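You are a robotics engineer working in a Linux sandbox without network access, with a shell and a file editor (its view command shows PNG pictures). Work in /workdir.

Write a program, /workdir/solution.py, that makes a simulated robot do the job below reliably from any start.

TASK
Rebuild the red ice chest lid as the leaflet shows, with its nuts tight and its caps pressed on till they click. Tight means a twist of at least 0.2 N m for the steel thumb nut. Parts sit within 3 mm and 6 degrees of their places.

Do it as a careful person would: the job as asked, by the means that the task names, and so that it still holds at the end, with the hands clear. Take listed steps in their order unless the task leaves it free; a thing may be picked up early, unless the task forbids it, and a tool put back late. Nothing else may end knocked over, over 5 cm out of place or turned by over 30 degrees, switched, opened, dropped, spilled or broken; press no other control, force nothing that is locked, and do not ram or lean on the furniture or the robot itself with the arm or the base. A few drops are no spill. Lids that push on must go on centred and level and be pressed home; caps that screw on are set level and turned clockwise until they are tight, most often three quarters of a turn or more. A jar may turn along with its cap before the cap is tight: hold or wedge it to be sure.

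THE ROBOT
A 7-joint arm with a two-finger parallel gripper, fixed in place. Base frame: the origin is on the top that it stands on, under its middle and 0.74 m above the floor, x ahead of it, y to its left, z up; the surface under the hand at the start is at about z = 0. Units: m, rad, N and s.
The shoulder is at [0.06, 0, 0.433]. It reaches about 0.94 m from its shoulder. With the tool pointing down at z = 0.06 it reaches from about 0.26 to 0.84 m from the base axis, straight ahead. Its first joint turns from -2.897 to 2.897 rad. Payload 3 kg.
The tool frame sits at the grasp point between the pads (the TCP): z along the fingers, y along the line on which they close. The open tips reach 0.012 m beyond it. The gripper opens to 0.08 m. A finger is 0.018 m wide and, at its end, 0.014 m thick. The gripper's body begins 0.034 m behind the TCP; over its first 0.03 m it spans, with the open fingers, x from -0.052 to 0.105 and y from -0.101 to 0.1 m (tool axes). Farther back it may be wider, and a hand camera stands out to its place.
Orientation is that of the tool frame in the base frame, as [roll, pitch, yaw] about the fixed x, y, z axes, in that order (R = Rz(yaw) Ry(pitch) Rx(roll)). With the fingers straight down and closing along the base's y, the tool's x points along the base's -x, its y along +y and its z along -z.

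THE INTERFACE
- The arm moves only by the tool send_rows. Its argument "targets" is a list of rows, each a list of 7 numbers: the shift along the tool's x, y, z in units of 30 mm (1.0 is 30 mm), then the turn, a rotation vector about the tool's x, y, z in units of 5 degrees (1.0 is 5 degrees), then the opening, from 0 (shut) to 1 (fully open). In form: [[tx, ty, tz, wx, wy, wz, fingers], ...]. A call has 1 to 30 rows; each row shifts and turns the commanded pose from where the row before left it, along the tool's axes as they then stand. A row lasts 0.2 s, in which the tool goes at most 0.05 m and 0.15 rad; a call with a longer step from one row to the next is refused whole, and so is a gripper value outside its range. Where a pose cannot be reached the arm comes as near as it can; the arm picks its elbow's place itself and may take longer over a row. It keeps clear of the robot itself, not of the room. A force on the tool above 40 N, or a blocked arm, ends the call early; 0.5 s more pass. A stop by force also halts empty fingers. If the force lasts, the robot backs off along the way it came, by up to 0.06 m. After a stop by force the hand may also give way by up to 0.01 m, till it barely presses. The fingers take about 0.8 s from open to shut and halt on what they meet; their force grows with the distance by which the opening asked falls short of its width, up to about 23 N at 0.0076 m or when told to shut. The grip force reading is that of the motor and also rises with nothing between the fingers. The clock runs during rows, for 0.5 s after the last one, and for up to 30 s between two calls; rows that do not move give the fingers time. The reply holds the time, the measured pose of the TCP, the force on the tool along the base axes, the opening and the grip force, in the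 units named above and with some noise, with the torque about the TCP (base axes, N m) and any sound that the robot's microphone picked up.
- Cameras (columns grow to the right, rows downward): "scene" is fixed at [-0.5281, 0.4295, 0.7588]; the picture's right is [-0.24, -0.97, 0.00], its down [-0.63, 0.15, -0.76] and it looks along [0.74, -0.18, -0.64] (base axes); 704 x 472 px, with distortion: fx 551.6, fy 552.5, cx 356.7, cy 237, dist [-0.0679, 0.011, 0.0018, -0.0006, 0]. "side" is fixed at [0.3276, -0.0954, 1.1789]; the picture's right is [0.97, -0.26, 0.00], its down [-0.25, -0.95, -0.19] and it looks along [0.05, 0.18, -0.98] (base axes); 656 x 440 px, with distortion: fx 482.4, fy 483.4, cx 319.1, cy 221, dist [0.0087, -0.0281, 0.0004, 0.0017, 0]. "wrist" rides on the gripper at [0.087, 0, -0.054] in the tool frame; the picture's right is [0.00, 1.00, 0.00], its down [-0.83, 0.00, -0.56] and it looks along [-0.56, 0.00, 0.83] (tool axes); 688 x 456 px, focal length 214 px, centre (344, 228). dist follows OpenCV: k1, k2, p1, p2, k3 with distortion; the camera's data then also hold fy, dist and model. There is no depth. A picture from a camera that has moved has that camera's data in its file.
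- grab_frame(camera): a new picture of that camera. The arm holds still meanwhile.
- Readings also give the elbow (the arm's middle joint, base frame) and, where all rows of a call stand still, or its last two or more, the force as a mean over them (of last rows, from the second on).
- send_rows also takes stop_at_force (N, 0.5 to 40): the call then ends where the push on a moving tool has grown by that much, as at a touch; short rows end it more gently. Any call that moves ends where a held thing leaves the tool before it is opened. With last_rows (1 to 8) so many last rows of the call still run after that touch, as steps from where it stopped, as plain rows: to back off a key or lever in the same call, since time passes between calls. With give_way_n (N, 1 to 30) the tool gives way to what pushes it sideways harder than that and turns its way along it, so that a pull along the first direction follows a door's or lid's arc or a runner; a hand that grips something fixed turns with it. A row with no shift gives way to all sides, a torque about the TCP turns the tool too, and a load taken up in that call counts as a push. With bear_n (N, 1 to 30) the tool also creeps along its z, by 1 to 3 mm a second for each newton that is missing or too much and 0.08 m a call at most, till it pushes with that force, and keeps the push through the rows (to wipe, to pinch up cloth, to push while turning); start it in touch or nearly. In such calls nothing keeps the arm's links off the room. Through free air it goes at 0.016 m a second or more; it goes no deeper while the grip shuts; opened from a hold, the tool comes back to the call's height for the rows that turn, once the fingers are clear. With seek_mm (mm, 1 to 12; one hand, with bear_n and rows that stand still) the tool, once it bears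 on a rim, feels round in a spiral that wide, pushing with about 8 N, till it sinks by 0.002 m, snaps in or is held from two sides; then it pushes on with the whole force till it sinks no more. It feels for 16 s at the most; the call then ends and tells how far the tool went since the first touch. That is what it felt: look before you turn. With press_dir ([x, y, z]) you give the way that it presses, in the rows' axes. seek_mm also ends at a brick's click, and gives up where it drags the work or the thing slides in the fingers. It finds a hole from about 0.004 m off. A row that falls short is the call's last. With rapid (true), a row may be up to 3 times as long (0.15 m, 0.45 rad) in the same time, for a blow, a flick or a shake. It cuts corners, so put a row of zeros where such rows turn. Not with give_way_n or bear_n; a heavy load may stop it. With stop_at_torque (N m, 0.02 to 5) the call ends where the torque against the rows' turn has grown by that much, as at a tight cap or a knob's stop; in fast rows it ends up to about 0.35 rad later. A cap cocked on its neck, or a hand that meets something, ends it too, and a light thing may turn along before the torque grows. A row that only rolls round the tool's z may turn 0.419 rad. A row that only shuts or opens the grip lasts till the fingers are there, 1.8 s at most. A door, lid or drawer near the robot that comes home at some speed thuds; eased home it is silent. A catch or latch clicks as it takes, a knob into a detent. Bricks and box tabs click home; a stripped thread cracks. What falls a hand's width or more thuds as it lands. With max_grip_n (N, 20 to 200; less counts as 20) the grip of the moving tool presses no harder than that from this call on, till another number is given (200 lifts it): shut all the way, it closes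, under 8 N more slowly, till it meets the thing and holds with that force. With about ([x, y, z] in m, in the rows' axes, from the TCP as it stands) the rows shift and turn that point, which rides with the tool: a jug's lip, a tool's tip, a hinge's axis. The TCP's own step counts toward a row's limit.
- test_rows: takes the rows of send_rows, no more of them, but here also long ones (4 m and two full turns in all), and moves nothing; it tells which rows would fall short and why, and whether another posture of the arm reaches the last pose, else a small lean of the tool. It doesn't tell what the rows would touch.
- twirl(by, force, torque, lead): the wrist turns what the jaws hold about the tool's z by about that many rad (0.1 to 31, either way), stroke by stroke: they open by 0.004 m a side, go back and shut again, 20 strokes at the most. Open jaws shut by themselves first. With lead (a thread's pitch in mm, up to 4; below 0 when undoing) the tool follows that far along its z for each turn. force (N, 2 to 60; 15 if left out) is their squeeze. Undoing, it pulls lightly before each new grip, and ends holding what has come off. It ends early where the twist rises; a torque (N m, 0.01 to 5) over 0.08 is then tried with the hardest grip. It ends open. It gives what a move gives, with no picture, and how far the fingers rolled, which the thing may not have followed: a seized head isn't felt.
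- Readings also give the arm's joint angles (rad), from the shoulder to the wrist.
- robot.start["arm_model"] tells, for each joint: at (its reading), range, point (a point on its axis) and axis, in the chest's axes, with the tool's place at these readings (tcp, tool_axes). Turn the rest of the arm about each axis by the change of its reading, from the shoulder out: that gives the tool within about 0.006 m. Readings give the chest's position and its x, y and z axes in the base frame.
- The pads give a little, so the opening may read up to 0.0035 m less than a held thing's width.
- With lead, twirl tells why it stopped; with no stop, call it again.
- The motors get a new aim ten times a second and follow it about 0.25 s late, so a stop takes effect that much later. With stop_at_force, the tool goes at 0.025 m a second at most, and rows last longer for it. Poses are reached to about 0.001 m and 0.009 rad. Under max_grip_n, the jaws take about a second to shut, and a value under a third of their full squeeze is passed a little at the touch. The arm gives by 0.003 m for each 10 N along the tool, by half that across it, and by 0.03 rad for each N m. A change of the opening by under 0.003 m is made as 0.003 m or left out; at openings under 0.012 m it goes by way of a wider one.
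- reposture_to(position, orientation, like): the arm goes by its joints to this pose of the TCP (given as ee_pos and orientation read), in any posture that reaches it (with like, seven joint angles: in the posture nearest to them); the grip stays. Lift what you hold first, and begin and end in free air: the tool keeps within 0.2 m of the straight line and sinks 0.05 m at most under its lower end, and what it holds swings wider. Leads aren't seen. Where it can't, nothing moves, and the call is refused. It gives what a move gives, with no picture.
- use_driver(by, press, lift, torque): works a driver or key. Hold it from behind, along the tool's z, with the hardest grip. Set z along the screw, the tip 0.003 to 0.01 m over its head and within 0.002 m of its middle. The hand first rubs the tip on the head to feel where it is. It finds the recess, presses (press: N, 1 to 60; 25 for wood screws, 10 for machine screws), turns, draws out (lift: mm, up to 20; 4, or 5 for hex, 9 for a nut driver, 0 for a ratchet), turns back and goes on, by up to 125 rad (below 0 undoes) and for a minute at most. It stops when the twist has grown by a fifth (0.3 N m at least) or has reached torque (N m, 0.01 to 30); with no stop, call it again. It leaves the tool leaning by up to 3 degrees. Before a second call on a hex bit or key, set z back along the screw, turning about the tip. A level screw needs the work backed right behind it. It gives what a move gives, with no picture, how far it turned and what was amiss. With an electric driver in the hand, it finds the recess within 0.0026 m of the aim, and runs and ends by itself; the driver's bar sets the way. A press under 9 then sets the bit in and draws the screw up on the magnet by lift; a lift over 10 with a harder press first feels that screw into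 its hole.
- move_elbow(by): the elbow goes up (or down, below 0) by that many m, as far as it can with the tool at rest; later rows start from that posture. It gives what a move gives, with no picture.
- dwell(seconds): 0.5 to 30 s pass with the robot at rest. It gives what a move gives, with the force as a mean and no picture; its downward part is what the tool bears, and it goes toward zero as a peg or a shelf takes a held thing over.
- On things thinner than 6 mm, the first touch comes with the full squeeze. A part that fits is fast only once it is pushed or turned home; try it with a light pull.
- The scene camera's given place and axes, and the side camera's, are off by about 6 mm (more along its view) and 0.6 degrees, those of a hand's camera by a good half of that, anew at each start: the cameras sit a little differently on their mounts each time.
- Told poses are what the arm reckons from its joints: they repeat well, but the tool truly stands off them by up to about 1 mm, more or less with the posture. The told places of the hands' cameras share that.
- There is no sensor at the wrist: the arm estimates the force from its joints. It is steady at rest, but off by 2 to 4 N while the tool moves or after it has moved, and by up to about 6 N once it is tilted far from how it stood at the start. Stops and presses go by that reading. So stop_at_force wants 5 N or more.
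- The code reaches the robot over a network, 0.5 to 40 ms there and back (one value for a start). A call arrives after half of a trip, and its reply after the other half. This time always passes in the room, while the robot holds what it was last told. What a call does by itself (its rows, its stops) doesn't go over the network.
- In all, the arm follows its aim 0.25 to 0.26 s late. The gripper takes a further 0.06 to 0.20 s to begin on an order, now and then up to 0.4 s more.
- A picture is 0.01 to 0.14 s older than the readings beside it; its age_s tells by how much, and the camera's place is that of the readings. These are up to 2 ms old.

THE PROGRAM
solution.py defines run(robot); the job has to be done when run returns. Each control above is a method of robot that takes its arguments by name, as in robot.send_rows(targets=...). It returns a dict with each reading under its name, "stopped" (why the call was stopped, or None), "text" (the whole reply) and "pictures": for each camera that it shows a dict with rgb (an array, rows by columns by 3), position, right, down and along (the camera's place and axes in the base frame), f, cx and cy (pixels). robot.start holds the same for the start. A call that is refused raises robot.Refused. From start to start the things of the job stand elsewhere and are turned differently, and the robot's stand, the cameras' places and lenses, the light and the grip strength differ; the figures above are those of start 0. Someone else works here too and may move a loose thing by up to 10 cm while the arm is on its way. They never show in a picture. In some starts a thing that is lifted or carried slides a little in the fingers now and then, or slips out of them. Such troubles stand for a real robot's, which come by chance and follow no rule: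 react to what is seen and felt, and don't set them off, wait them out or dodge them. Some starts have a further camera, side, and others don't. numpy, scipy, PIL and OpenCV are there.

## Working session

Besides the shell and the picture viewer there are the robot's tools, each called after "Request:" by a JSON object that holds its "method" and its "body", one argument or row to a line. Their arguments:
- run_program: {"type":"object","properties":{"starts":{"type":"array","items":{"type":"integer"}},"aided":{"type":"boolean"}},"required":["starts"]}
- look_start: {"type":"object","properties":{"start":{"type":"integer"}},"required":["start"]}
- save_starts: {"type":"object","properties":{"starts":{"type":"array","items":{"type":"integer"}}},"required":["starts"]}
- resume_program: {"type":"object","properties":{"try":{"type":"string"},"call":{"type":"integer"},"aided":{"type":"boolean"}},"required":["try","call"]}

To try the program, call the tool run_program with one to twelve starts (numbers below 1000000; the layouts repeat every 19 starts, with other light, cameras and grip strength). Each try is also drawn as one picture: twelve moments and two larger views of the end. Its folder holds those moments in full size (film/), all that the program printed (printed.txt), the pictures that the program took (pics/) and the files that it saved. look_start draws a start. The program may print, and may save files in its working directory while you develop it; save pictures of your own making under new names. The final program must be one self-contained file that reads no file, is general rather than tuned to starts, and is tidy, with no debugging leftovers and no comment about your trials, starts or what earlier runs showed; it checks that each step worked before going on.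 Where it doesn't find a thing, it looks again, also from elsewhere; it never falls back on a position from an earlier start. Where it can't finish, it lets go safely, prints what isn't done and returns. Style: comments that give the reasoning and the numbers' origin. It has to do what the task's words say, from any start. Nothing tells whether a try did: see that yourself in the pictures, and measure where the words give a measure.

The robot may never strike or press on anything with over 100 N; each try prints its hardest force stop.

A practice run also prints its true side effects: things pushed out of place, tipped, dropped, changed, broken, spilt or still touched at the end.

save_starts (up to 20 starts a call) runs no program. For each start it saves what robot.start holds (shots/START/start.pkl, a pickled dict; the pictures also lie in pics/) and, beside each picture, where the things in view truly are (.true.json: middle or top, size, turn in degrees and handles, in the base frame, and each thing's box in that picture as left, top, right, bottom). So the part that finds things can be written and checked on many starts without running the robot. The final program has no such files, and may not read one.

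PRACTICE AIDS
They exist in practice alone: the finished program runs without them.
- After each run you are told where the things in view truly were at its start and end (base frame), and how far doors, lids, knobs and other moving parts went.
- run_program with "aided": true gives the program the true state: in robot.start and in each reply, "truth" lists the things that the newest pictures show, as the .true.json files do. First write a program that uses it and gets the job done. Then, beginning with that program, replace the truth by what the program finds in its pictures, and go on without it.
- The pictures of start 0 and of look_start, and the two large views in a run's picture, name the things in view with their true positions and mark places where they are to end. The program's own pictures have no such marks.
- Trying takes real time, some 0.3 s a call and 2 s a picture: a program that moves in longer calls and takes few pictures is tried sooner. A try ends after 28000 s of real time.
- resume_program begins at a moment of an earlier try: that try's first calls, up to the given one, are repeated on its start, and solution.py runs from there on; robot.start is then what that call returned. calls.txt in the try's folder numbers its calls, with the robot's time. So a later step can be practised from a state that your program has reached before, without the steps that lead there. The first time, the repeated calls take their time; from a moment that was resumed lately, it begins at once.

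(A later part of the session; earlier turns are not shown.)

```bash
cd /workdir/dev; sed -n 270,350p src/20_robot.py
```

```text
            poses = self.kinematics.forward(q)[0]
            away = np.abs(q[:, None] - ends).max(-1)
            needed = np.minimum(margin, (slack + 0.02 * away).min(1))
            sinks = min(poses[0, 2, 3], poses[-1, 2, 3]) - poses[:, 2, 3].min()
            return sinks < 0.04 and all((self.gap(q[k::4], self.opening, boxes, self.load) >= needed[k::4]).all()
                                        for k in (2, 0, 1, 3) if k < len(q))

        if free(start, goal):
            return [goal]
        # Otherwise go by postures above and beside the two ends, the nearest that will do.
        moves = [(0, 0, up) for up in (0.03, 0.07, 0.12, 0.2, 0.3)]
        moves += [(far * np.cos(angle), far * np.sin(angle), up) for far, up, angle in
                  product((0.08, 0.18), (0.02, 0.07, 0.18), np.arange(0, 360, 60) * DEG)]
        moves.sort(key=lambda move: np.hypot(*move[:2]) + move[2])

        def onward(path):
            pose = self.kinematics.forward(path[-1][None])[0][0]
            found, good = self.kinematics.solve(np.array([shift(*move) @ pose for move in moves]),
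                                                np.tile(path[-1], (len(moves), 1)), 20)
            good &= self.gap(found, self.opening, boxes, self.load) > margin
            return [path + [stop] for stop in found[good] if free(path[-1], stop)]

        sides = [[[end]] + onward([end]) for end in ends]
        for side in sides:   # out of a narrow place it takes two moves
            if 1 < len(side) < 8:
                side += onward(side[-1]) + onward(side[len(side) // 2])
        for i, j in sorted(product(*map(range, map(len, sides))), key=sum)[1:400]:
            if free(sides[0][i][-1], sides[1][j][-1]):
                return sides[0][i][1:] + sides[1][j][::-1]
        # Last, by an upright posture 0.45 m out and 0.4 m up, where the hand can turn freely.
        for share in (0.5, 0.0, 1.0):
            middle = start + (goal - start) * share
            middle = np.array([middle[0] + middle[2], -0.25, 0, 2.4, 0, 1.0, middle[6] + 0.7 * middle[4]])
            middle = np.clip(middle, self.kinematics.low + 0.1, self.kinematics.high - 0.1)
            out, back = (next((path for path in side if free(path[-1], middle)), None) for side in sides)
            if out and back:
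                return out[1:] + [middle] + back[::-1]
        return None

    # -- moving --

    def reposture(self, goal, q):
        stopped = self.call("reposture_to", position=goal[:3, 3].tolist(), like=q.tolist(),
                            orientation=Rotation.from_matrix(goal[:3, :3]).as_euler("xyz").tolist())
        self.aim = self.pose if stopped else goal
        return stopped

    def leg(self, goal, q):
        """One straight joint move.

        reposture_to swings the tool at up to 0.4 m/s, which is too brisk with a part in the hand, and
        it is refused close to the robot's stand. Rows then trace the same arc, at 0.1 m/s with a load.
        """
        if not len(self.load):
            with suppress(Trouble):
                return self.reposture(goal, q)
        arc = np.linspace(self.joints, q, 2 + int(np.abs(q - self.joints).max() / 0.2))[1:-1]
        stopped = self.move(*self.kinematics.forward(arc)[0], goal, step=0.02 if len(self.load) else 0.04)
        if stopped:
            return self.reposture(goal, q) if stopped == OUT_OF_REACH else stopped
        # Rows leave the elbow to the robot. Small steps bring it to its place and keep the tool still.
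        with suppress(Trouble):
            for like in np.linspace(self.joints, q, 1 + int(np.abs(q - self.joints).max() / 0.25))[1:]:
                stopped = stopped or self.reposture(goal, like)
        return stopped

    def travel(self, pose, posture):
        """Go to a pose in free air."""
        try:
            steps, last = [], self.joints
            if not (stops := self.route(posture, 15 * MM) or self.route(posture, 6 * MM)):
                raise Trouble("there is no free way for the arm")
            for stop in stops:
                # Short legs keep the tool near the straight line, as reposture_to demands.
                legs = 1 + int(np.abs(stop - last)[:4].max() / 1.1)
                steps += list(np.linspace(last, stop, legs + 1)[1:])
                last = stop
            for q, goal in zip(steps, [*self.kinematics.forward(np.array(steps))[0][:-1], pose]):
                if stopped := self.leg(goal, q):
                    raise Trouble(f"the arm was stopped on its way: {stopped}")
        except Trouble:
```

```bash
cd /workdir/dev; sed -n 1,260p src/50_bench.py
```

```text
# ---------------------------------------------------------------------------
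# What stands where, and the looks that find it out.
# ---------------------------------------------------------------------------

LEAFLET_LEAN = turn(x=60 * DEG)
LEAFLET_SIZE = (0.214, 0.306)  # half its width, and its length up the slope
LEAFLET_BEHIND = 0.236         # its foot stands about this far behind the nest's middle
NEIGHBOUR = -0.39              # another job fills the table to the left of this


class Bench:
    """The state of the workplace. Its frame is the nest's, with y pointing away from the robot."""

    CELL = 5 * MM
    LINE = np.arange(-0.9, 0.9, CELL)   # the cells' places along either axis

    def __init__(self):
        self.frame = None
        self.nest = None       # the shell's pose between its cleats
        self.shell = None
        self.leaflet = None    # the middle of its lower edge
        self.wood = None       # the cells that have been seen as bare table
        self.bounds = None     # how far the table has been seen to reach: right, near, far
        self.loose = []        # parts on the table
        self.mounted = []      # parts on the shell, with poses in the shell's frame
        self.held = None       # the part in the hand, with its pose in the tool frame
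        self.strays = []       # parts that have fallen, in the poses in which they were last known
        self.phantoms = []     # what looked like a part from afar, but not from close by
        self.reserved = []     # boxes round places that are to stay free

    def discard(self, part):
        """Strike a part off the list. One that lay awry was real, and has to be looked for again."""
        self.loose.remove(part)
        (self.strays if part.awry else self.phantoms).append(part)

    def settle(self, shell, views, paleness):
        """Begin the bench anew from the shell's pose."""
        self.nest = self.shell = self.frame = shell
        if carry(inverse(shell), [(*AXIS, 0)])[0, 1] > 0:
            self.frame = shell @ turn(z=np.pi)
        self.wood = None
        self.see_table(views, paleness)

    def wood_in(self, view, paleness):
        """The cells that a view shows as wood, which is much redder than the pale things."""
        x, y = np.meshgrid(self.LINE, self.LINE)
        pixels = view.project(carry(self.frame, np.stack([x, y, 0 * x], -1)))
        wood = sample(view.redness * view.clear, pixels) > paleness + 0.28
        return binary_erosion(wood, iterations=1 + int(view.doubt / self.CELL))

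    def see_table(self, views, paleness):
        """Extend the table's known bounds by the rows and columns that hold 10 cm of wood."""
        self.wood = np.any([self.wood_in(view, paleness) for view in views]
                           + [self.wood] * (self.wood is not None), 0)
        self.bounds = []
        for axis, side in ((0, 1), (1, -1), (1, 1)):
            lacking = (self.wood.sum(axis) * self.CELL < 0.1) & (side * self.LINE > 0.3)
            self.bounds.append(side * np.abs(self.LINE[lacking]).min(initial=0.9))

    def is_table(self, points):
        """For each set of points, whether all are over the table and most have been seen bare."""
        local = carry(inverse(self.frame), points)[..., :2]
        bare = sample(self.wood.astype(np.float32), (local - self.LINE[0]) / self.CELL)
        return (bare.mean(-1) > 0.6) & (local.min(-2) > (NEIGHBOUR, self.bounds[1] + 0.01)).all(-1)

    def furniture(self):
        """What the arm keeps off besides the job: walls, leaflets and the neighbouring job.

        Walls stand 1 cm beyond where the table ends, behind and to the right. Until the leaflet
        has been seen it may be 8 cm along and 3 cm across from its place behind the nest.
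        """
        right, _, far = self.bounds
        behind, (half, length) = self.frame @ shift(y=LEAFLET_BEHIND), LEAFLET_SIZE
        stand, along, across = (behind, 0.08, 0.03) if self.leaflet is None else (self.leaflet, 0, 0)
        return [Box((-half - along, 0, -0.2), (half + along, length, across), stand @ LEAFLET_LEAN, 8 * MM),
                Box((-0.8, 0, -0.2), (-0.29, length, 0.015), behind @ LEAFLET_LEAN),
                Box((-1.2, -0.15, 0), (NEIGHBOUR - 0.01, 0.3, 0.045), self.frame),
                Box((-1.2, -0.15, 0), (NEIGHBOUR - 0.07, 0.3, 0.2), self.frame),
                Box((-2, far, 0), (2, 2, 2), self.frame),
                Box((right, -2, 0), (2, 2, 2), self.frame)]

    def cleats(self):
        """The four strips of the nest, 12 mm high."""
        ends = [((-45, 99, 0), (45, 114, 12)), ((149, -38, 0), (164, 38, 12))]
        return [Box(np.array(low) * MM, np.array(high) * MM, self.nest @ turn(z=yaw))
                for (low, high), yaw in product(ends, (0, np.pi))]

    def shell_boxes(self):
        """The shell's body, its studs and posts, and what is mounted on it."""
        boxes = [Box(SHELL_SIZE * (-1, -1, 0), SHELL_SIZE, self.shell)]
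        boxes += [Box((*xy, DECK), (*xy, STUD_TOP - 3 * MM), self.shell, 3 * MM) for xy in (*STUDS, *POSTS)]
        return boxes + self.mounted_boxes(self.shell)

    def mounted_boxes(self, shell, pad=0.0):
        return [box for part in self.mounted for box in part.within(shell).boxes(pad)]

    def obstacles(self, *but):
        """All that stands in the hand's way, but for what it holds and the parts named."""
        if self.shell is None:
            return []
        lifted = any(part and part.kind in WHOLE for part in (self.held, *but))
        loose = [part.box(2 * MM) for part in self.loose if part not in but]
        return self.furniture() + self.cleats() + ([] if lifted else self.shell_boxes()) + loose

    def shell_edges(self, view, pose):
        """The deck's rim and the rims of its empty pockets, as far as they show."""
        rows = np.concatenate([RIM] + POCKET_RIMS)
        return rows[view.shows(carry(pose, rows[:, 0]), STAND + self.mounted_boxes(pose, 2 * MM))]

    def shell_in(self, view, near):
        """The shell's pose as one close view shows it round a point, or None.

        It includes the play of the arm's joints in that posture, so it suits the next move only.
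        """
        fit = EdgeFit([view], self.shell_edges, self.shell, (2.5 * MM, 2.5 * MM, 0.5 * MM, 0, 0, 1 * DEG),
                      bright=True, pivot=shift(*near))
        note("shell", round(fit.support, 2), fit.count, fit.change * fit.spread / MM)
        return shift(z=-fit.pose[2, 3]) @ fit.pose if fit.support > 0.7 and fit.count > 15 else None

    def find_leaflet(self, views, paleness):
        """Place the leaflet where its lower and right edges best part the white sheet from the wood."""
        half, slope = LEAFLET_SIZE[0], LEAFLET_LEAN[:3, 1]
        pairs = [((x, 0, 0) + gap * slope, (x, -gap, 0))
                 for x, gap in lattice(np.linspace(-half, half, 16), (3 * MM, 8 * MM))]
        pairs += [((half - gap, 0, 0) + up * slope, (half + gap, 0, 0) + up * slope)
                  for up, gap in lattice(np.arange(2, 26, 4) * MM, (3 * MM, 8 * MM, 14 * MM))]
        poses = np.array([self.frame @ level(*place) for place in lattice(
            np.arange(-0.09, 0.09, 4 * MM), np.arange(0.2, 0.27, 3 * MM), np.arange(-5, 6) * DEG)])
        points, scores = carry(poses, np.reshape(pairs, (-1, 3))), 0.0
        for view in [view for view in views if apart(view.pose, self.frame @ shift(y=LEAFLET_BEHIND)) < 0.6]:
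            pixels = view.project(points)
            wood = sample(np.clip((view.redness - paleness - 0.12) / 0.16, 0, 1).astype(np.float32), pixels)
            seen = sample(view.clear, pixels)
            scores += ((wood[:, 1::2] - wood[:, ::2]) * seen[:, 1::2] * seen[:, ::2]).sum(1)
        self.leaflet = poses[np.argmax(scores)]

    def plan(self, views, deck_colour, place=None, reach=2.0):
        """The table as the views show it, within `reach` of a place."""
        right, near, far = self.bounds
        middle = (inverse(self.frame) @ (self.frame if place is None else place))[:2, 3]
        low, high = np.maximum((NEIGHBOUR, near), middle - reach), np.minimum((right, far), middle + reach)
        shell = self.shell_boxes()[:1] + self.mounted_boxes(self.shell)
        plan = Plan(views, self.frame, low, np.maximum(high, low + 0.01), deck_colour, STAND + self.furniture() + shell)
        for box in self.cleats() + shell + [part.box(3 * MM) for part in self.loose if part.awry]:
            plan.exclude(box)
        return plan

    def relist(self, plan, covered):
        """Take the flat parts from a plan, as far as it is meant to have `covered` them."""
        parts = list(filter(covered, plan.parts()))
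        for part, phantom in product(parts, self.phantoms):
            if apart(part.pose, phantom.pose) < 8 * MM:
                part.merit /= 2
        checked = [part for part in self.loose if part.merit == 1 and not part.awry and covered(part)]
        parts = [next((old for old in checked if np.linalg.norm(old.middle - part.middle) < 5 * MM), part) for part in parts]
        self.loose = [part for part in self.loose if part.awry or not covered(part)] + parts
        note("listed", [(p.kind, p.pose[:2, 3].round(3).tolist(), round(float(p.merit), 2)) for p in parts])


class Eyes:
    """Aims the hand camera and keeps the bench up to date."""

    def __init__(self, arm, bench):
        self.arm, self.bench = arm, bench
        self.lens = Camera(arm.robot.start["pictures"]["wrist"])   # in the tool frame
        self.lens.pose = inverse(arm.pose) @ self.lens.pose
        self.mount = np.eye(4)
        self.deck_colour = np.array([125.0, 110.0, 90.0])   # beige; measured once the shell is found
        self.portraits = []    # the last views of the lid in good order

    @property
    def paleness(self):
        return np.log(self.deck_colour[0] / self.deck_colour[1])

    def snap(self):
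        picture = self.arm.robot.grab_frame(camera="wrist")["pictures"]["wrist"]
        screens = self.bench.held.within(self.arm.pose).boxes(3 * MM) if self.bench.held else []
        view = View(picture, self.mount, past_hand(self.lens, self.arm.opening), 0.0, screens)
        view.tool, view.posture = self.arm.aim, self.arm.joints
        return view

    def aims(self, target, distances, tilts=(0, 20, -20, 40), rows=(130, 210)):
        """Tool poses that show the target in the picture's middle column, from all sides."""
        poses = []
        for distance, tilt, row, yaw in product(distances, tilts, rows, np.arange(0, 360, 30)):
            ray = self.lens.pose[:3, :3] @ unit(np.array([0, (row - self.lens.centre[1]) / self.lens.focal[1], 1]))
            poses.append(shift(*target) @ turn(z=yaw * DEG) @ DOWN @ turn(y=tilt * DEG)
                         @ shift(*-(self.lens.eye + distance * ray)))
        return np.array(poses)

    def sharpness(self, poses, points):
        """For each tool pose and each point on a level face, the pixels to a millimetre; 0 if unseen."""
        clear = cv2.erode(past_hand(self.lens, self.arm.opening), np.ones((25, 25), np.uint8), borderValue=0)
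        local = carry(np.linalg.inv(poses), points)
        seen = sample(clear, self.lens.project(local)) > 0
        eyes = carry(poses, [self.lens.eye])[:, 0]
        for box in STAND + (self.bench.furniture() if self.bench.shell is not None else []):
            seen &= ~box.hides(eyes[:, None], points)
        distance = np.linalg.norm(points - eyes[:, None], axis=-1)
        steep = np.maximum(eyes[:, None, 2] - points[:, 2], 0) / distance
        return seen * self.lens.focal[0] * MM / distance * np.sqrt(steep)

    def look(self, poses, worth):
        """Take a picture from the worthiest of the poses that the arm can take with 12 mm to spare."""
        boxes = [Box(-box.half, box.half, box.frame, box.pad + 0.012) for box in self.bench.obstacles()]
        usable = (worth > 0) & (self.arm.hand_gap(poses, self.arm.opening, boxes, self.arm.load) > 6 * MM)
        order = [i for i in np.argsort(-worth) if usable[i]]
        for first in range(0, min(len(order), 320), 16):
            batch = order[first:first + 16]
            postures, costs = self.arm.postures(poses[batch][:, None], self.arm.opening, boxes, self.arm.load)
            gain = worth[batch] / worth[order[0]] - 0.15 * costs
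            for k in [k for k in np.argsort(-gain) if np.isfinite(costs[k])][:3]:
                try:
                    self.arm.travel(poses[batch[k]], postures[k])
                except Trouble:
                    if self.arm.dropped:
                        raise
                    continue
                return self.snap()
        return None

    def look_anew(self, target, points, distance, before):
        """A picture of the points round a target, from another side than the views `before`."""
        poses = self.aims(target, (distance, distance + 0.04))
        worth = np.minimum(self.sharpness(poses, points), 1.2).mean(1)
        for view in before:
            turned = wrap(np.array([heading(pose) for pose in poses]) - heading(view.tool))
            worth *= np.clip(np.abs(turned), 0.1, 1.3)
        return self.look(poses, worth)

    def look_round(self, target, points, distances):
        """Pictures of the points round a target, each from another side."""
        views = []
        for distance in distances:
            views += filter(None, [self.look_anew(target, points, distance, views)])
        return views

    # -- the shell --

    def find_shell(self):
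        """Find the shell and give close views of it. Where the first pictures mislead, add some from high above."""
        pictures = self.arm.robot.start["pictures"]
        views = [View(picture, clear=past_hand(self.lens, WIDE) if camera == "wrist" else None)
                 for camera, picture in pictures.items()]
        inward = np.append(AXIS + unit(self.arm.pose[:2, 3] - AXIS) * 0.33, 0.38)
        for again in range(3):
            for guess in shell_guesses(views)[:1 + again]:
                if close := self.study_shell(guess, views):
                    return close
            for yaw in np.arange(again * 45, 360, 90) * DEG:
                poses = np.array([shift(*inward) @ turn(z=yaw + more) @ DOWN for more in (0, 0.3, -0.3)])
                views += filter(None, [self.look(poses, np.ones(3))])
        raise Trouble("the lid shell was not found")

    def study_shell(self, guess, views):
        """Look at the shell from five sides, which also calibrates the camera's mount."""
        bench, matches, close, taken = self.bench, [], [], []
        bench.settle(guess, views, self.paleness)
        rims = np.concatenate([RIM] + POCKET_RIMS)[::4, 0]
        for distance in (0.26, 0.17, 0.15, 0.17, 0.15):
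```

```bash
cd /workdir/dev; sed -n 260,489p src/50_bench.py
```

```text
        for distance in (0.26, 0.17, 0.15, 0.17, 0.15):
            view = self.look_anew((*bench.shell[:2, 3], DECK), carry(bench.shell, rims), distance, taken)
            if view is None:
                continue
            taken.append(view)
            # Before the first calibration the camera's distance is uncertain too: try three.
            starts = [(0, (8 * MM, 8 * MM, 4 * MM, 0.005, 0.005, 2 * DEG))] if matches else [
                (z, (0.025, 0.025, 4 * MM, 0.005, 0.005, 5 * DEG)) for z in (-7 * MM, 0, 7 * MM)]
            fit = max((EdgeFit([view], bench.shell_edges, shift(z=z) @ bench.shell, spread, bright=True)
                       for z, spread in starts), key=lambda fit: fit.support)
            note("study", round(fit.support, 2), fit.count)
            if fit.support < 0.7 or fit.count < 60:
                views.append(view)
                if not matches:
                    return []
                continue
            matches += fit.matches
            close.append(view)
            self.mount, bench.shell = calibrate(matches, self.mount, bench.shell)
            for view in close:
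                view.pose = view.told @ self.mount
            bench.settle(bench.shell, views + close, self.paleness)
        if len(close) < 3:
            return []
        bench.nest = bench.shell = self.hinge_side_out(close)
        ribs = carry(bench.shell, lattice((-0.059, 0, 0.059), np.linspace(-0.06, 0.06, 7), (DECK,)))
        self.deck_colour = np.median([colour for view in close for colour in
                                      sample(view.rgb, view.project(ribs)[None])[0][view.shows(ribs, STAND)]], axis=0)
        return close

    def hinge_side_out(self, views):
        """Turn the shell's frame half round if its studs and pins stand where plain deck should be."""
        patch = lattice(np.arange(-5, 6) * MM, np.arange(-5, 6) * MM, (DECK,))
        marks = [(x + pin, y, 0) for (x, y), pin in product(STUDS, (-18 * MM, 0, 18 * MM))]
        roughness = []
        for pose in (self.bench.shell, self.bench.shell @ turn(z=np.pi)):
            patches = [(view, carry(pose, patch + mark)) for view, mark in product(views, marks)]
            greens = [sample(view.rgb, view.project(points)[None])[0, :, 1] for view, points in patches
                      if view.shows(points, STAND).all()]
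            roughness.append(np.median([green.std() / green.mean() for green in greens] or [0]))
        return self.bench.shell @ turn(z=np.pi * (roughness[1] > roughness[0]))

    def follow_shell(self):
        """Measure the shell anew from two sides: work on it shifts it, and so may other people."""
        bench, views = self.bench, []
        for distances, doubts in (((0.17, 0.22), (4 * MM, 20 * MM)), ((0.28, 0.28), (20 * MM,))):
            views += self.look_round((*bench.shell[:2, 3], DECK), carry(bench.shell, RIM[::4, 0]), distances)
            guesses = [bench.shell] if len(doubts) > 1 else [
                guess @ turn(z=np.pi * (guess[:, 0] @ bench.shell[:, 0] < 0)) for guess in shell_guesses(views)[:3]]
            for guess, doubt in product(guesses, doubts):
                fit = EdgeFit(views, bench.shell_edges, guess, (doubt, doubt, 0, 0, 0, doubt / 0.15), bright=True)
                note("follow", round(fit.support, 2), fit.count, (inverse(bench.shell) @ fit.pose)[:2, 3] / MM, heading(inverse(bench.shell) @ fit.pose) / DEG)
                # The long sides alone give 0.6; but between its cleats the shell cannot have slid along them.
                if fit.support > (0.55 if differ(fit.pose, bench.nest) < 3 * MM else 0.7) and fit.count > 60:
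                    bench.shell = fit.pose
                    return views
        raise Trouble("the shell was not found again")

    # -- the table --

    def table_points(self, cell):
        """Points of the table, between the neighbouring job and the walls, that the arm might reach."""
        right, near, far = self.bench.bounds
        points = carry(self.bench.frame, lattice(np.arange(-0.36, right - 0.02, cell),
                                                 np.arange(near + 0.02, far - 0.02, cell), (0.01,)))
        taken = np.any([box.distance(points) < 0 for box in STAND + self.bench.furniture() + self.bench.shell_boxes()], 0)
        return points[~taken & (np.linalg.norm(points[:, :2] - AXIS, axis=1) < 0.95)]

    def cover(self, views, enough=0.5):
        """Add pictures until they show all of the table with `enough` pixels to a millimetre."""
        points = self.table_points(0.04)
        poses = np.concatenate([self.aims(target, (0.3,), (0, -20, 30), (170,))[k % 2::2]
                                for k, target in enumerate(self.table_points(0.12))])
        poses = poses[self.arm.hand_gap(poses, self.arm.opening, self.bench.obstacles()) > 0.02]
        covers, wanted = self.sharpness(poses, points) > enough, np.ones(len(points), bool)
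        while len(views) < 24:
            for view in views:
                wanted &= self.sharpness(view.tool[None], points)[0] < 0.95 * enough
            worth = (covers & wanted).sum(1).astype(float)
            view = self.look(poses, worth * (worth >= 2))
            if view is None:
                break
            views.append(view)
            self.bench.see_table([view], self.paleness)

    def survey(self, views):
        """List all loose parts. Once the leaflet is placed, more of the table is known to be open."""
        if self.bench.leaflet is None:
            corner = carry(self.bench.frame, lattice(np.arange(0.12, 0.31, 0.03), (0.16, 0.19), (0,)))
            views += self.look_round(corner.mean(0), corner, (0.24, 0.24))
            self.bench.find_leaflet(views, self.paleness)
            note("leaflet", (inverse(self.bench.frame) @ self.bench.leaflet)[:2, 3] / MM)
        self.cover(views)
        self.bench.relist(self.bench.plan(views, self.deck_colour), lambda part: True)

    def look_about(self, place, radius):
        """A plan of the table round a place; it runs on by half a liner's length."""
        points = self.table_points(0.02)
        points = points[np.argsort(np.linalg.norm(points[:, :2] - place[:2, 3], axis=1))[:int(np.pi * (radius / 0.02) ** 2)]]
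        views = self.look_round((*place[:2, 3], 0), points, (0.22, 0.22, 0.18))
        return self.bench.plan(views, self.deck_colour, place, radius + 0.16)

    def search(self, place, radius=0.13):
        """List anew the parts round a place; by default as far as someone may have moved one."""
        self.bench.relist(self.look_about(place, radius), lambda part: apart(part.pose, place) < radius)

    def identify(self, part, views):
        """Measure a part in close views, or strike it off the list; gives whether it is there.

        The first time, the kinds that it may have been taken for are tried too.
        """
        guesses = [part]
        if part.merit < 1:
            middle = part.box().frame
            for kind in rivals_of(part.kind):
                centre = Part(kind, np.eye(4)).box().frame[:3, 3]
                guesses += [Part(kind, middle @ turn(z=yaw) @ shift(-centre[0], -centre[1], -middle[2, 3]))
                            for yaw in ((0, np.pi) if PERIOD[kind] > np.pi else (0,)) if yaw or kind != part.kind]
        fits = [fit_part(views, guess, (4 if part.awry else 8) * MM, self.bench.shell_boxes()) for guess in guesses]
        fit, guess = max(zip(fits, guesses), key=lambda pair: pair[0].support + 0.06 * (pair[1] is part))
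        found = Part(guess.kind, fit.pose)
        note("inspect", [(g.kind, round(f.support, 2), f.count) for g, f in zip(guesses, fits)], (fit.pose[:3, 3] - part.pose[:3, 3]) / MM)
        # Real parts have 0.6 of their edges and 0.75 of their colour; knots in the wood 0.5 and 0.25.
        if fit.count < 15 or (fit.support < 0.3 if part.awry else
                              min(fit.support, colour_of_top(views, found, self.deck_colour)) < 0.45):
            self.bench.discard(part)
            return False
        part.kind, part.pose, part.merit = found.kind, by_its_bore(views, found), 1.0
        return True

    def check(self, parts):
        """Look closely, from two sides, at parts that have been seen only from afar."""
        self.arm.set_fingers(WIDE)
        for part in parts:
            self.identify(part, self.look_round(part.middle, part.middle[None], (0.11 + 0.7 * part.shape.radius,) * 2))

    def take_stock(self):
        """Check the doubtful parts, and search for any that the leaflet's count lacks."""
        self.check([part for part in self.bench.loose if part.merit < 0.55])
        for rivals in RIVALS:
            listed = [part.kind for part in self.bench.loose if part.kind in rivals]
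            if len(listed) < sum(NEEDED[kind] for kind in rivals):
                self.hunt(Part(max(rivals, key=lambda kind: NEEDED[kind] - listed.count(kind)), self.bench.shell))

    # -- parts that have fallen --

    def spots_on_lid(self, kind):
        """Where the lid looks otherwise than in its last portraits, the likeliest spot first."""
        size, found = SHAPES[kind].radius, []
        spots = carry(self.bench.shell, lattice(np.arange(-0.18, 0.18, 3 * MM), np.arange(-0.13, 0.13, 3 * MM),
                                                (0.025, 0.037, 0.05)))
        for before in self.portraits:
            self.arm.travel(before.tool, before.posture)
            after = self.snap()
            clear, pixels = (before.clear * after.clear).astype(np.float32), after.project(spots)[None]
            change = cv2.GaussianBlur(changes(before, after) * clear, (0, 0), 0.6 * size * after.focal[0] / 0.2)
            found.append(np.where(sample(clear, pixels) > 0.99, sample(change, pixels), np.nan)[0])
        # A change counts as far as both views show it, and half where only one can.
        score = np.nan_to_num(np.fmin.reduce(found) / (1 + np.isnan(found).sum(0))) if found else np.zeros(1)
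        for _ in range(3):
            note("change", spots[score.argmax()], round(float(score.max()), 2))
            if score.max() < 0.08:
                break
            spot = spots[score.argmax()]
            yield spot
            score[np.linalg.norm(spots - spot, axis=1) < size + 0.015] = 0

    def spots_on_table(self, kind, plan):
        for part in self.bench.loose:
            if part.merit > 0.55:
                plan.exclude(part.box(3 * MM))
        return plan.likely_spots(kind)

    def spots_for(self, stray):
        """Where a part that has gone astray may lie. The pictures are taken only as they are needed."""
        over_lid = self.bench.shell_boxes()[0].distance(stray.middle * (1, 1, 0)) < stray.shape.radius
        if over_lid:
            yield from self.spots_on_lid(stray.kind)
        yield from self.spots_on_table(stray.kind, self.look_about(stray.pose, 0.13))
        if not over_lid:
            yield from self.spots_on_lid(stray.kind)
        views = []
        self.cover(views)
        yield from self.spots_on_table(stray.kind, self.bench.plan(views, self.deck_colour))

    def study(self, kind, spot):
        """The part that best explains three close views of a spot, however it lies; its merit tells how well."""
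        bench, size = self.bench, SHAPES[kind].radius
        views = self.look_round(spot, spot + np.c_[circle(size, sides=8), np.zeros(8)], (0.11 + 0.7 * size,) * 3)
        if len(views) < 2:
            return Part(kind, shift(*spot))
        doubt, boxes = max(10 * MM, size / 4), bench.shell_boxes()
        guesses = list(ways_to_lie(kind, spot, doubt, [TABLE] + bench.cleats() + boxes))
        for seat in STEPS if PERIOD[kind] else ():
            if seat.kind == kind and seat not in bench.mounted and seat.within(bench.shell).box().distance(spot) < 0.02:
                guesses += ways_to_sit(seat.within(bench.shell))
        part = fit_stray(views, kind, guesses, doubt, boxes, self.deck_colour)
        part.pose = by_its_bore(views, part)
        note("studied", kind, part.middle / MM, round(part.merit, 2), "tilt", np.arccos(part.pose[2, 2].clip(-1, 1)) / DEG)
        feet = carry(part.pose, part.shape.corners)[part.shape.corners[:, 2] < 1 * MM, 2]
        if np.abs(feet).max() < 4 * MM:
            part.pose = fit_part(views, Part(kind, level(*part.pose[:2, 3], heading(part.pose))), 3 * MM, boxes).pose
        return part

    def hunt(self, stray):
        """Find a part that has fallen, and list it in place of whatever it was taken for.

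        True poses have merits of 0.5 to 0.8, false ones up to 0.46. A doubtful find has to outdo two more spots.
        """
        bench, finds = self.bench, []
        known = [part.within(bench.shell) for part in bench.mounted] + [part for part in bench.loose if part.merit > 0.55]
        for spot in self.spots_for(stray):
            part = self.study(stray.kind, spot)
            part.merit *= all(np.linalg.norm(part.middle - other.middle) > 8 * MM for other in known)
            if finds or part.merit > 0.42:
                finds.append(part)
            if part.merit > 0.52 or len(finds) > 2:
                break
        if finds:
            part = Part(stray.kind, max(finds, key=lambda part: part.merit).pose, 1.0)
            bench.loose = [other for other in bench.loose
                           if other.merit > 0.55 or part.box(5 * MM).distance(other.middle) > 0] + [part]

    def round_up(self):
        """Look for everything that has gone astray."""
        while self.bench.strays:
            self.arm.set_fingers(WIDE)
            self.hunt(self.bench.strays[0])
            self.bench.strays.pop(0)
```

```bash
cd /workdir/dev; sed -n 1,270p src/60_hands.py
```

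```text
# ---------------------------------------------------------------------------
# Picking parts up and setting them down.
# ---------------------------------------------------------------------------

def in_hand(part_pose, tool, grip):
    """The part's pose in the tool frame once the pads have centred it and lie flat on it."""
    pose = inverse(tool) @ part_pose
    middle, axis = carry(pose, [grip.middle])[0], pose[:3, :3] @ grip.axis
    swing = np.cross(axis, (0, np.sign(axis[1]), 0))
    swing = unit(swing) * np.arcsin(np.linalg.norm(swing))
    return shift(middle[0], 0, middle[2]) @ turn(*swing) @ shift(*-middle) @ pose


def attitude(yaw, tilt=0, roll=0):
    """The hand with its camera toward `yaw`, leaning back by `tilt` and sideways by `roll` (degrees)."""
    return turn(z=yaw * DEG) @ DOWN @ turn(y=tilt * DEG) @ turn(x=roll * DEG)


class Grip:
    """A way to take a part. It is given in mm and degrees, in the part's frame if that lies flat.

    The pads close at (x, y) on two faces `width` apart, the camera toward `yaw`, the lowest
    fingertip `tips` above the underside. For tight places the hand may lean back (`tilt`) or
    sideways (`roll`), or stand turned (`skew`) or off the middle (`aside`): closing then draws
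    the light part into line. The price is 0 for the best grip, and under 1 for upright ones.
    For a part that lies awry the figures refer to another `frame`. With that, or with a roll,
    the grip is rough: it holds the part too vaguely for mounting, and serves to lay it down anew.
    """

    def __init__(self, x, y, tips, yaw, width, price, tilt=0, roll=0, skew=0, aside=0, frame=None):
        self.rough, frame = frame is not None or roll != 0, np.eye(4) if frame is None else frame
        self.width = width * MM
        self.span = (width + 2 * abs(aside) + 30 * abs(np.sin(skew * DEG)) + 14 * abs(np.sin(roll * DEG))) * MM
        frame = frame @ shift(x * MM, y * MM, tips * MM + TIP * np.cos(tilt * DEG) + FINGER * abs(np.sin(tilt * DEG)))
        self.middle, self.axis = frame[:3, 3], (frame @ turn(z=yaw * DEG))[:3, 1]
        self.pose = frame @ attitude(yaw + skew, tilt, roll) @ shift(y=aside * MM)
        self.price = price + bool(tilt) + abs(tilt) / 40 + bool(skew or aside) + abs(skew) / 15 + abs(aside) / 16

    @property
    def held(self):
        return in_hand(np.eye(4), self.pose, self)


@cache
def grips_for(kind):
    tilts, across, along = (0, 15, -15, 30, 43), (90, -90), (0, 180)
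    if "foam" in kind:
        # 12 mm of the block between the pads, which is as much as will stand proud of the deck.
        ys = (0, -20, 20) if kind == "long foam" else (0, -10, 10)
        grips = [Grip(0, y, 17, yaw, 41, abs(y) / 60, tilt) for y, yaw, tilt in product(ys, across, tilts)]
        grips += [Grip(0, y, 17, yaw, 41, abs(y) / 60, tilt, aside=aside)
                  for y, yaw, tilt, aside in product(ys, across, (0, 20), (-8, 8, -16, 16))]
        # In the lane between shell and leaflet, the hand's broad side has to lean away from the leaflet.
        grips += [Grip(0, y, tips, yaw, 41, 4 + abs(y) / 60 + roll / 20, roll=side * roll, aside=side * aside)
                  for y, tips, yaw, side, roll, aside in
                  product(np.multiply(ys, 1.4), (14, 18), across, (-1, 1), (10, 15, 20), (0, 7, 14))]
        if kind == "short foam":
            grips += [Grip(0, 0, 17, yaw, 64, 0.6, tilt) for yaw, tilt in product(along, tilts)]
        return grips
    if kind in ("hinge", "latch"):
        # By the ends of the row of holes, so that a push on the stud cannot tip the plate.
        if kind == "hinge":
            holds = [(0, 1, 90, 50, 0), (0, 9, 90, 50, 0.7), (0, 3.5, 0, 33, 1.5), (-18, 9, 0, 44, 1.5), (18, 9, 0, 44, 1.5)]
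        else:
            holds = [(0, -1, 90, 52, 0), (0, -9, 90, 52, 0.7), (0, -11, 0, 48, 1.5)]
        return [Grip(x, y, 1.5, yaw + half, width, price, tilt, skew=skew)
                for (x, y, yaw, width, price), half, tilt, skew in product(holds, along, tilts, (0, -20, 20))]
    if kind == "liner":
        return [Grip(x, 0, 16.5, yaw, 17.4, abs(x) / 30, tilt) for x, yaw, tilt in product((0, -15, 15), along, tilts)]
    if kind == "shell":   # by the rib between the middle pockets, 2 mm off their floors
        return [Grip(0, y, 10, yaw, 16, abs(y) / 20, tilt) for y, yaw, tilt in product((0, -10, 10), across, tilts)]
    if kind == "lid":     # by the liner's handle, across it or end to end
        return [Grip(0, 0, 42, yaw, width, price, tilt) for yaws, width, price in ((along, 17.4, 0), (across, 70, 0.5))
                for yaw, tilt in product(yaws, tilts)]
    # At 9 mm the fingertips stay above the latch's hook beside a nut, and the liner's back beside a cap.
    # Under the stand's plate the hand has to lean far back, and only the fingers' ends get there.
    width, yaws = 24 if kind == "nut" else 17.5, range(0, 360, 15)
    return ([Grip(0, 0, 9, yaw, width, 0, tilt) for yaw, tilt in product(yaws, tilts)]
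            + [Grip(0, 0, 9, yaw, width, 1, tilt, aside=aside) for yaw, tilt, aside in product(yaws, (0, 30), (-20, 20))]
            + [Grip(-short * np.cos(yaw * DEG), -short * np.sin(yaw * DEG), 6.5, yaw, width, short / 10, tilt)
               for yaw, tilt, short in product(range(0, 360, 5), (43, 49, 55), (4, 7))])


def rough_grips(part):
    """The grips for a part that lies awry: on each pair of faces whose normal is about level."""
    x, y, z = np.eye(3)
    rim = [(np.cos(angle), np.sin(angle), 0) for angle in np.arange(0, 180, 15) * DEG]
    foam = [((0, along, 15), axis, width) for along in (0, -15, 15, -25, 25) for axis, width in ((x, 41), (z, 30))]
    holds = {"long foam": foam, "short foam": foam + [((0, 0, 15), y, 64)],
             "hinge": [((0, along, 4), x, 50) for along in (3, -6, 13)] + [((0, 3.5, 4), y, 33), ((0, 0, 4), z, 8)],
             "latch": [((0, along, 4), x, 52) for along in (-5, -16, 6)] + [((0, -11, 7), y, 48), ((0, -5, 4), z, 8)],
             "liner": [((along, 0, 26), y, 17.4) for along in (0, -15, 15)],
             "nut": [((0, 0, 13), axis, 24) for axis in rim] + [((0, 0, 9), z, 18)],
             "cap": [((0, 0, 8.5), axis, 17.5) for axis in rim] + [((0, 0, 8.5), z, 17)]}[part.kind]
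    grips = []
    for middle, axis, width in holds:
        east, north, up = part.pose[:3, :3] @ axis
        if abs(up) < (0.7 if PERIOD[part.kind] else 0.3):
            frame = level(*carry(part.pose, [np.array(middle) * MM])[0, :2], np.arctan2(-east, north),
                          carry(part.pose, [np.array(middle) * MM])[0, 2]) @ turn(x=np.arcsin(up))
            grips += [Grip(0, 0, -deep, yaw, width, (12 - deep) / 6 + 3 * abs(up) - bool(tilt), tilt, frame=inverse(part.pose) @ frame)
                      for deep, yaw, tilt in product((12, 9, 6, 3, 0, -5)[:5 + ("foam" in part.kind)], (0, 180),
                                                     (0, 15, -15, -27, 30, 43))]
    return grips


def releases(kind, grip):
    """Poses over a level spot in which a part in a rough grip may be let go, with prices; the best first.

    The hand leans as far as the table allows, to bring the part upright or at least nearer to it.
    """
    hand, held, options = hand_spheres(grip.width + 6 * MM), grip.held, []
    for tilt, roll in product(range(-40, 66, 5), range(-50, 51, 10)):
        tool = attitude(0, tilt, roll)
        pose = turn(z=-heading(tool @ held)) @ tool @ held
        foot = carry(pose, SHAPES[kind].corners)[:, 2].min()
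        fall = max(0, foot + 3 * MM - (carry(tool, hand[:, :3])[:, 2] - hand[:, 3]).min())
        lean = np.arccos(min(1, abs(pose[2, 2]) if "foam" in kind else max(-1, pose[2, 2])))
        price = lean / (8 * DEG) + fall / (4 * MM) + (abs(tilt) + abs(roll)) / 40
        options.append((price, shift(-pose[0, 3], -pose[1, 3], fall - foot) @ pose))
    return sorted(options, key=lambda option: option[0])


def touches_at(spots):
    """Poses in which the shut fingers stand on one of the spots, the first being the best; and their prices."""
    leans = [(0, 0), (20, 0), (-15, 0), (35, 0), *product((0, 15), (-32, -26, -15, 15, 26, 32))]
    poses, prices = [], []
    for (rank, spot), yaw, (tilt, roll) in product(enumerate(spots), range(0, 360, 10), leans):
        hand = attitude(yaw, tilt, roll)
        lowest = np.array([-FINGER * np.sign(hand[2, 0].round(3)), -14 * MM * np.sign(hand[2, 1].round(3)), TIP])
        poses.append(shift(*spot) @ hand @ shift(*-lowest))
        prices.append(rank / 10 + (abs(tilt) + abs(roll)) / 30)
    return np.array(poses), np.array(prices)


# Where the fingertips can stand on a part to drag it (mm).
TOPS = {"long foam": [(0, 0, 30.5), (0, -25, 30.5), (0, 25, 30.5)], "short foam": [(0, 0, 30.5)],
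        "hinge": [(0, 4, 8), (0, -7, 8), (-17, 0, 8), (17, 0, 8), (-18, 22, 12), (18, 22, 12)],
        "latch": [(0, -5, 8), (0, 7, 8), (-18, -14, 8), (18, -14, 8)],
        "liner": [(0, 0, 31), (-80, 0, 14.6), (80, 0, 14.6)], "nut": [(0, 0, 18)], "cap": [(0, 0, 17)]}


@dataclass(eq=False)
class Reach:
    """How to get at a part: the way leads along the fingers to the grip."""
    part: Part
    grip: Grip
    opening: float
    way: Way
    lift: Way = None   # the way by which the part could have come down


class Hands:
    """Takes and leaves parts."""

    HOVER = 0.075   # this far back from a grip, the part is in the middle of the hand's picture
    LIFT = 0.05     # carried this high, a part clears everything on the table or on the shell
    TOUCH = 6       # N; the force reading wanders by up to 4 N while the arm moves
    REGRIP = 8.0    # the price of a grip that has to be changed before the part can be mounted

    def __init__(self, arm, bench, eyes):
        self.arm, self.bench, self.eyes = arm, bench, eyes
        self.grip = None
        self.origin = None    # where the held part was taken from
        self.way_out = []     # tool poses that lead from the work back to free air
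        self.depth = 0        # how many parts are waiting for others to be moved
        self.doubted = None   # the pose of the part that last seemed to have moved under the hand

    def hold(self, part):
        self.bench.held = part
        self.arm.load = NOTHING if part is None else part.spheres

    def shut(self, kind):
        """Hard parts get the full grip, foam no more than it takes to hold it safely."""
        self.arm.set_fingers(0, max_grip_n=22 if "foam" in kind else 200)

    def feels(self, kind, grip):
        """Whether the shut fingers have the part. Foam gives by about 17 mm, the pads by up to 3.5 mm."""
        give = 30 * MM if "foam" in kind else 5 * MM
        return grip.width - give < self.arm.opening < grip.width + 3 * MM

    def carefully(self, stopped=None):
        """Check a move that was made with a part in the hand."""
        kind = self.bench.held.kind
        if self.arm.dropped or not self.feels(kind, self.grip):
            raise Trouble(f"the {kind} slipped out of the fingers")
        if stopped:
            raise Trouble(f"a move with the {kind} was stopped: {stopped}")

    def back_out(self):
        """Go back to free air, from as far as the tool has got on its way in; gives the reason if that fails."""
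        poses, self.way_out, here = self.way_out, [], self.arm.aim
        legs = [k for k, (a, b) in enumerate(zip(poses, poses[1:]), 1)
                if differ(a, here) + differ(here, b) < differ(a, b) + 2 * MM]
        return self.arm.move(*poses[max(legs, default=0):], step=0.02) if poses else None

    # -- picking --

    def reaches(self, part, grips, boxes):
        """The free ways to those grips, with 7 mm beside each pad or, at a price, 3 mm."""
        own = part.boxes(-0.5 * MM) if PERIOD[part.kind] else []
        for span, (room, penalty) in product({grip.span for grip in grips}, ((14 * MM, 0), (6 * MM, 0.5))):
            some, opening = [grip for grip in grips if grip.span == span], min(WIDE, span + room)
            ways = np.array([[part.pose @ grip.pose @ shift(z=-back) for back in (self.HOVER, 0.03, 0)] for grip in some])
            postures, costs = self.arm.postures(ways, opening, boxes + own)
            # The robot itself stays 9 to 16 mm off its stand, and refuses rows that lead closer.
            for gap, others, rate in ((8 * MM, boxes, 100), (16 * MM, [], 200)):
                costs += rate * np.maximum(0, gap - self.arm.hand_gap(ways[:, -1], opening, others, table=False))
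            costs += penalty
            for grip, poses, posture, cost in zip(some, ways, postures, costs):
                if np.isfinite(cost):
                    yield Reach(part, grip, opening, Way(cost + grip.price, poses, posture))

    def lifting(self, held, tool, grip, boxes):
        """The way by which a part, gripped at this tool pose, could have come down."""
        return self.arm.way_in([tool], grip.width, boxes, held.spheres, self.LIFT)

    def plan_pick(self, part, onward=lambda grip: 0.0, ignoring=()):
        """The cheapest Reach for a part, or None. `onward` gives the cost of going on from a grip."""
        boxes, grips = self.bench.obstacles(part, *ignoring), rough_grips(part) if part.awry else grips_for(part.kind)
        best, enough = None, np.inf   # reaches that cost more than `enough` will hardly be better in all
        for price in sorted({int(grip.price) for grip in grips}):
            if price > enough:
                break
            found = self.reaches(part, [grip for grip in grips if int(grip.price) == price], boxes)
            for reach in sorted(found, key=lambda reach: reach.way.cost):
                if reach.way.cost > enough:
                    break
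                there = reach.way.cost
                further = releases(part.kind, reach.grip)[0][0] if reach.grip.rough else onward(reach.grip)
                reach.way.cost += further
                if best is None or reach.way.cost < best.way.cost:
                    reach.lift = self.lifting(Part(part.kind, reach.grip.held), reach.way.poses[-1], reach.grip, boxes)
                if reach.lift:
                    best, enough = reach, there + (further if further >= self.REGRIP or reach.grip.rough else further / 2)
        return best

    def plan_any(self, parts, onward=lambda grip: 0.0):
        """The cheapest Reach for one of the parts; or None, after a look or a move so that there may be one."""
        if reaches := [reach for part in parts if (reach := self.plan_pick(part, onward))]:
            return min(reaches, key=lambda reach: reach.way.cost)
        if unchecked := [part for part in parts if part.merit < 1]:
            self.eyes.check(unchecked)
        elif not (any(self.make_way(part, onward) for part in parts) or any(map(self.drag, parts))):
            for part in parts:
                part.doubt()
            raise Blocked(f"no {parts[0].kind} can be reached", parts[0].pose)
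        return None

    def inspect(self, part):
        """Measure a part from where the hand hovers over it."""
        view = self.eyes.snap()
        if part.kind not in WHOLE:
            if not self.eyes.identify(part, [view]):
                raise Missing(f"the {part.kind} is not where it was seen", part.pose)
        elif (pose := self.bench.shell_in(view, part.pose[:3, 3])) is not None:
            part.pose = pose
        else:
            self.eyes.follow_shell()
            raise Trouble("the shell had moved")

    def has_moved(self, part):
        """A last look before closing: an oblong part may have slid along the pads unfelt."""
        if not PERIOD[part.kind] or part.kind in WHOLE or part.awry or (
                self.doubted is not None and differ(self.doubted, part.pose) < 3 * MM):
            return False
        fit = fit_part([self.eyes.snap()], part, 8 * MM)
        note("last look", round(fit.support, 2), fit.count, (fit.pose[:3, 3] - part.pose[:3, 3]) / MM)
        self.doubted = part.pose if fit.support < 0.3 or apart(fit.pose, part.pose) > 3 * MM else None
        return self.doubted is not None
```

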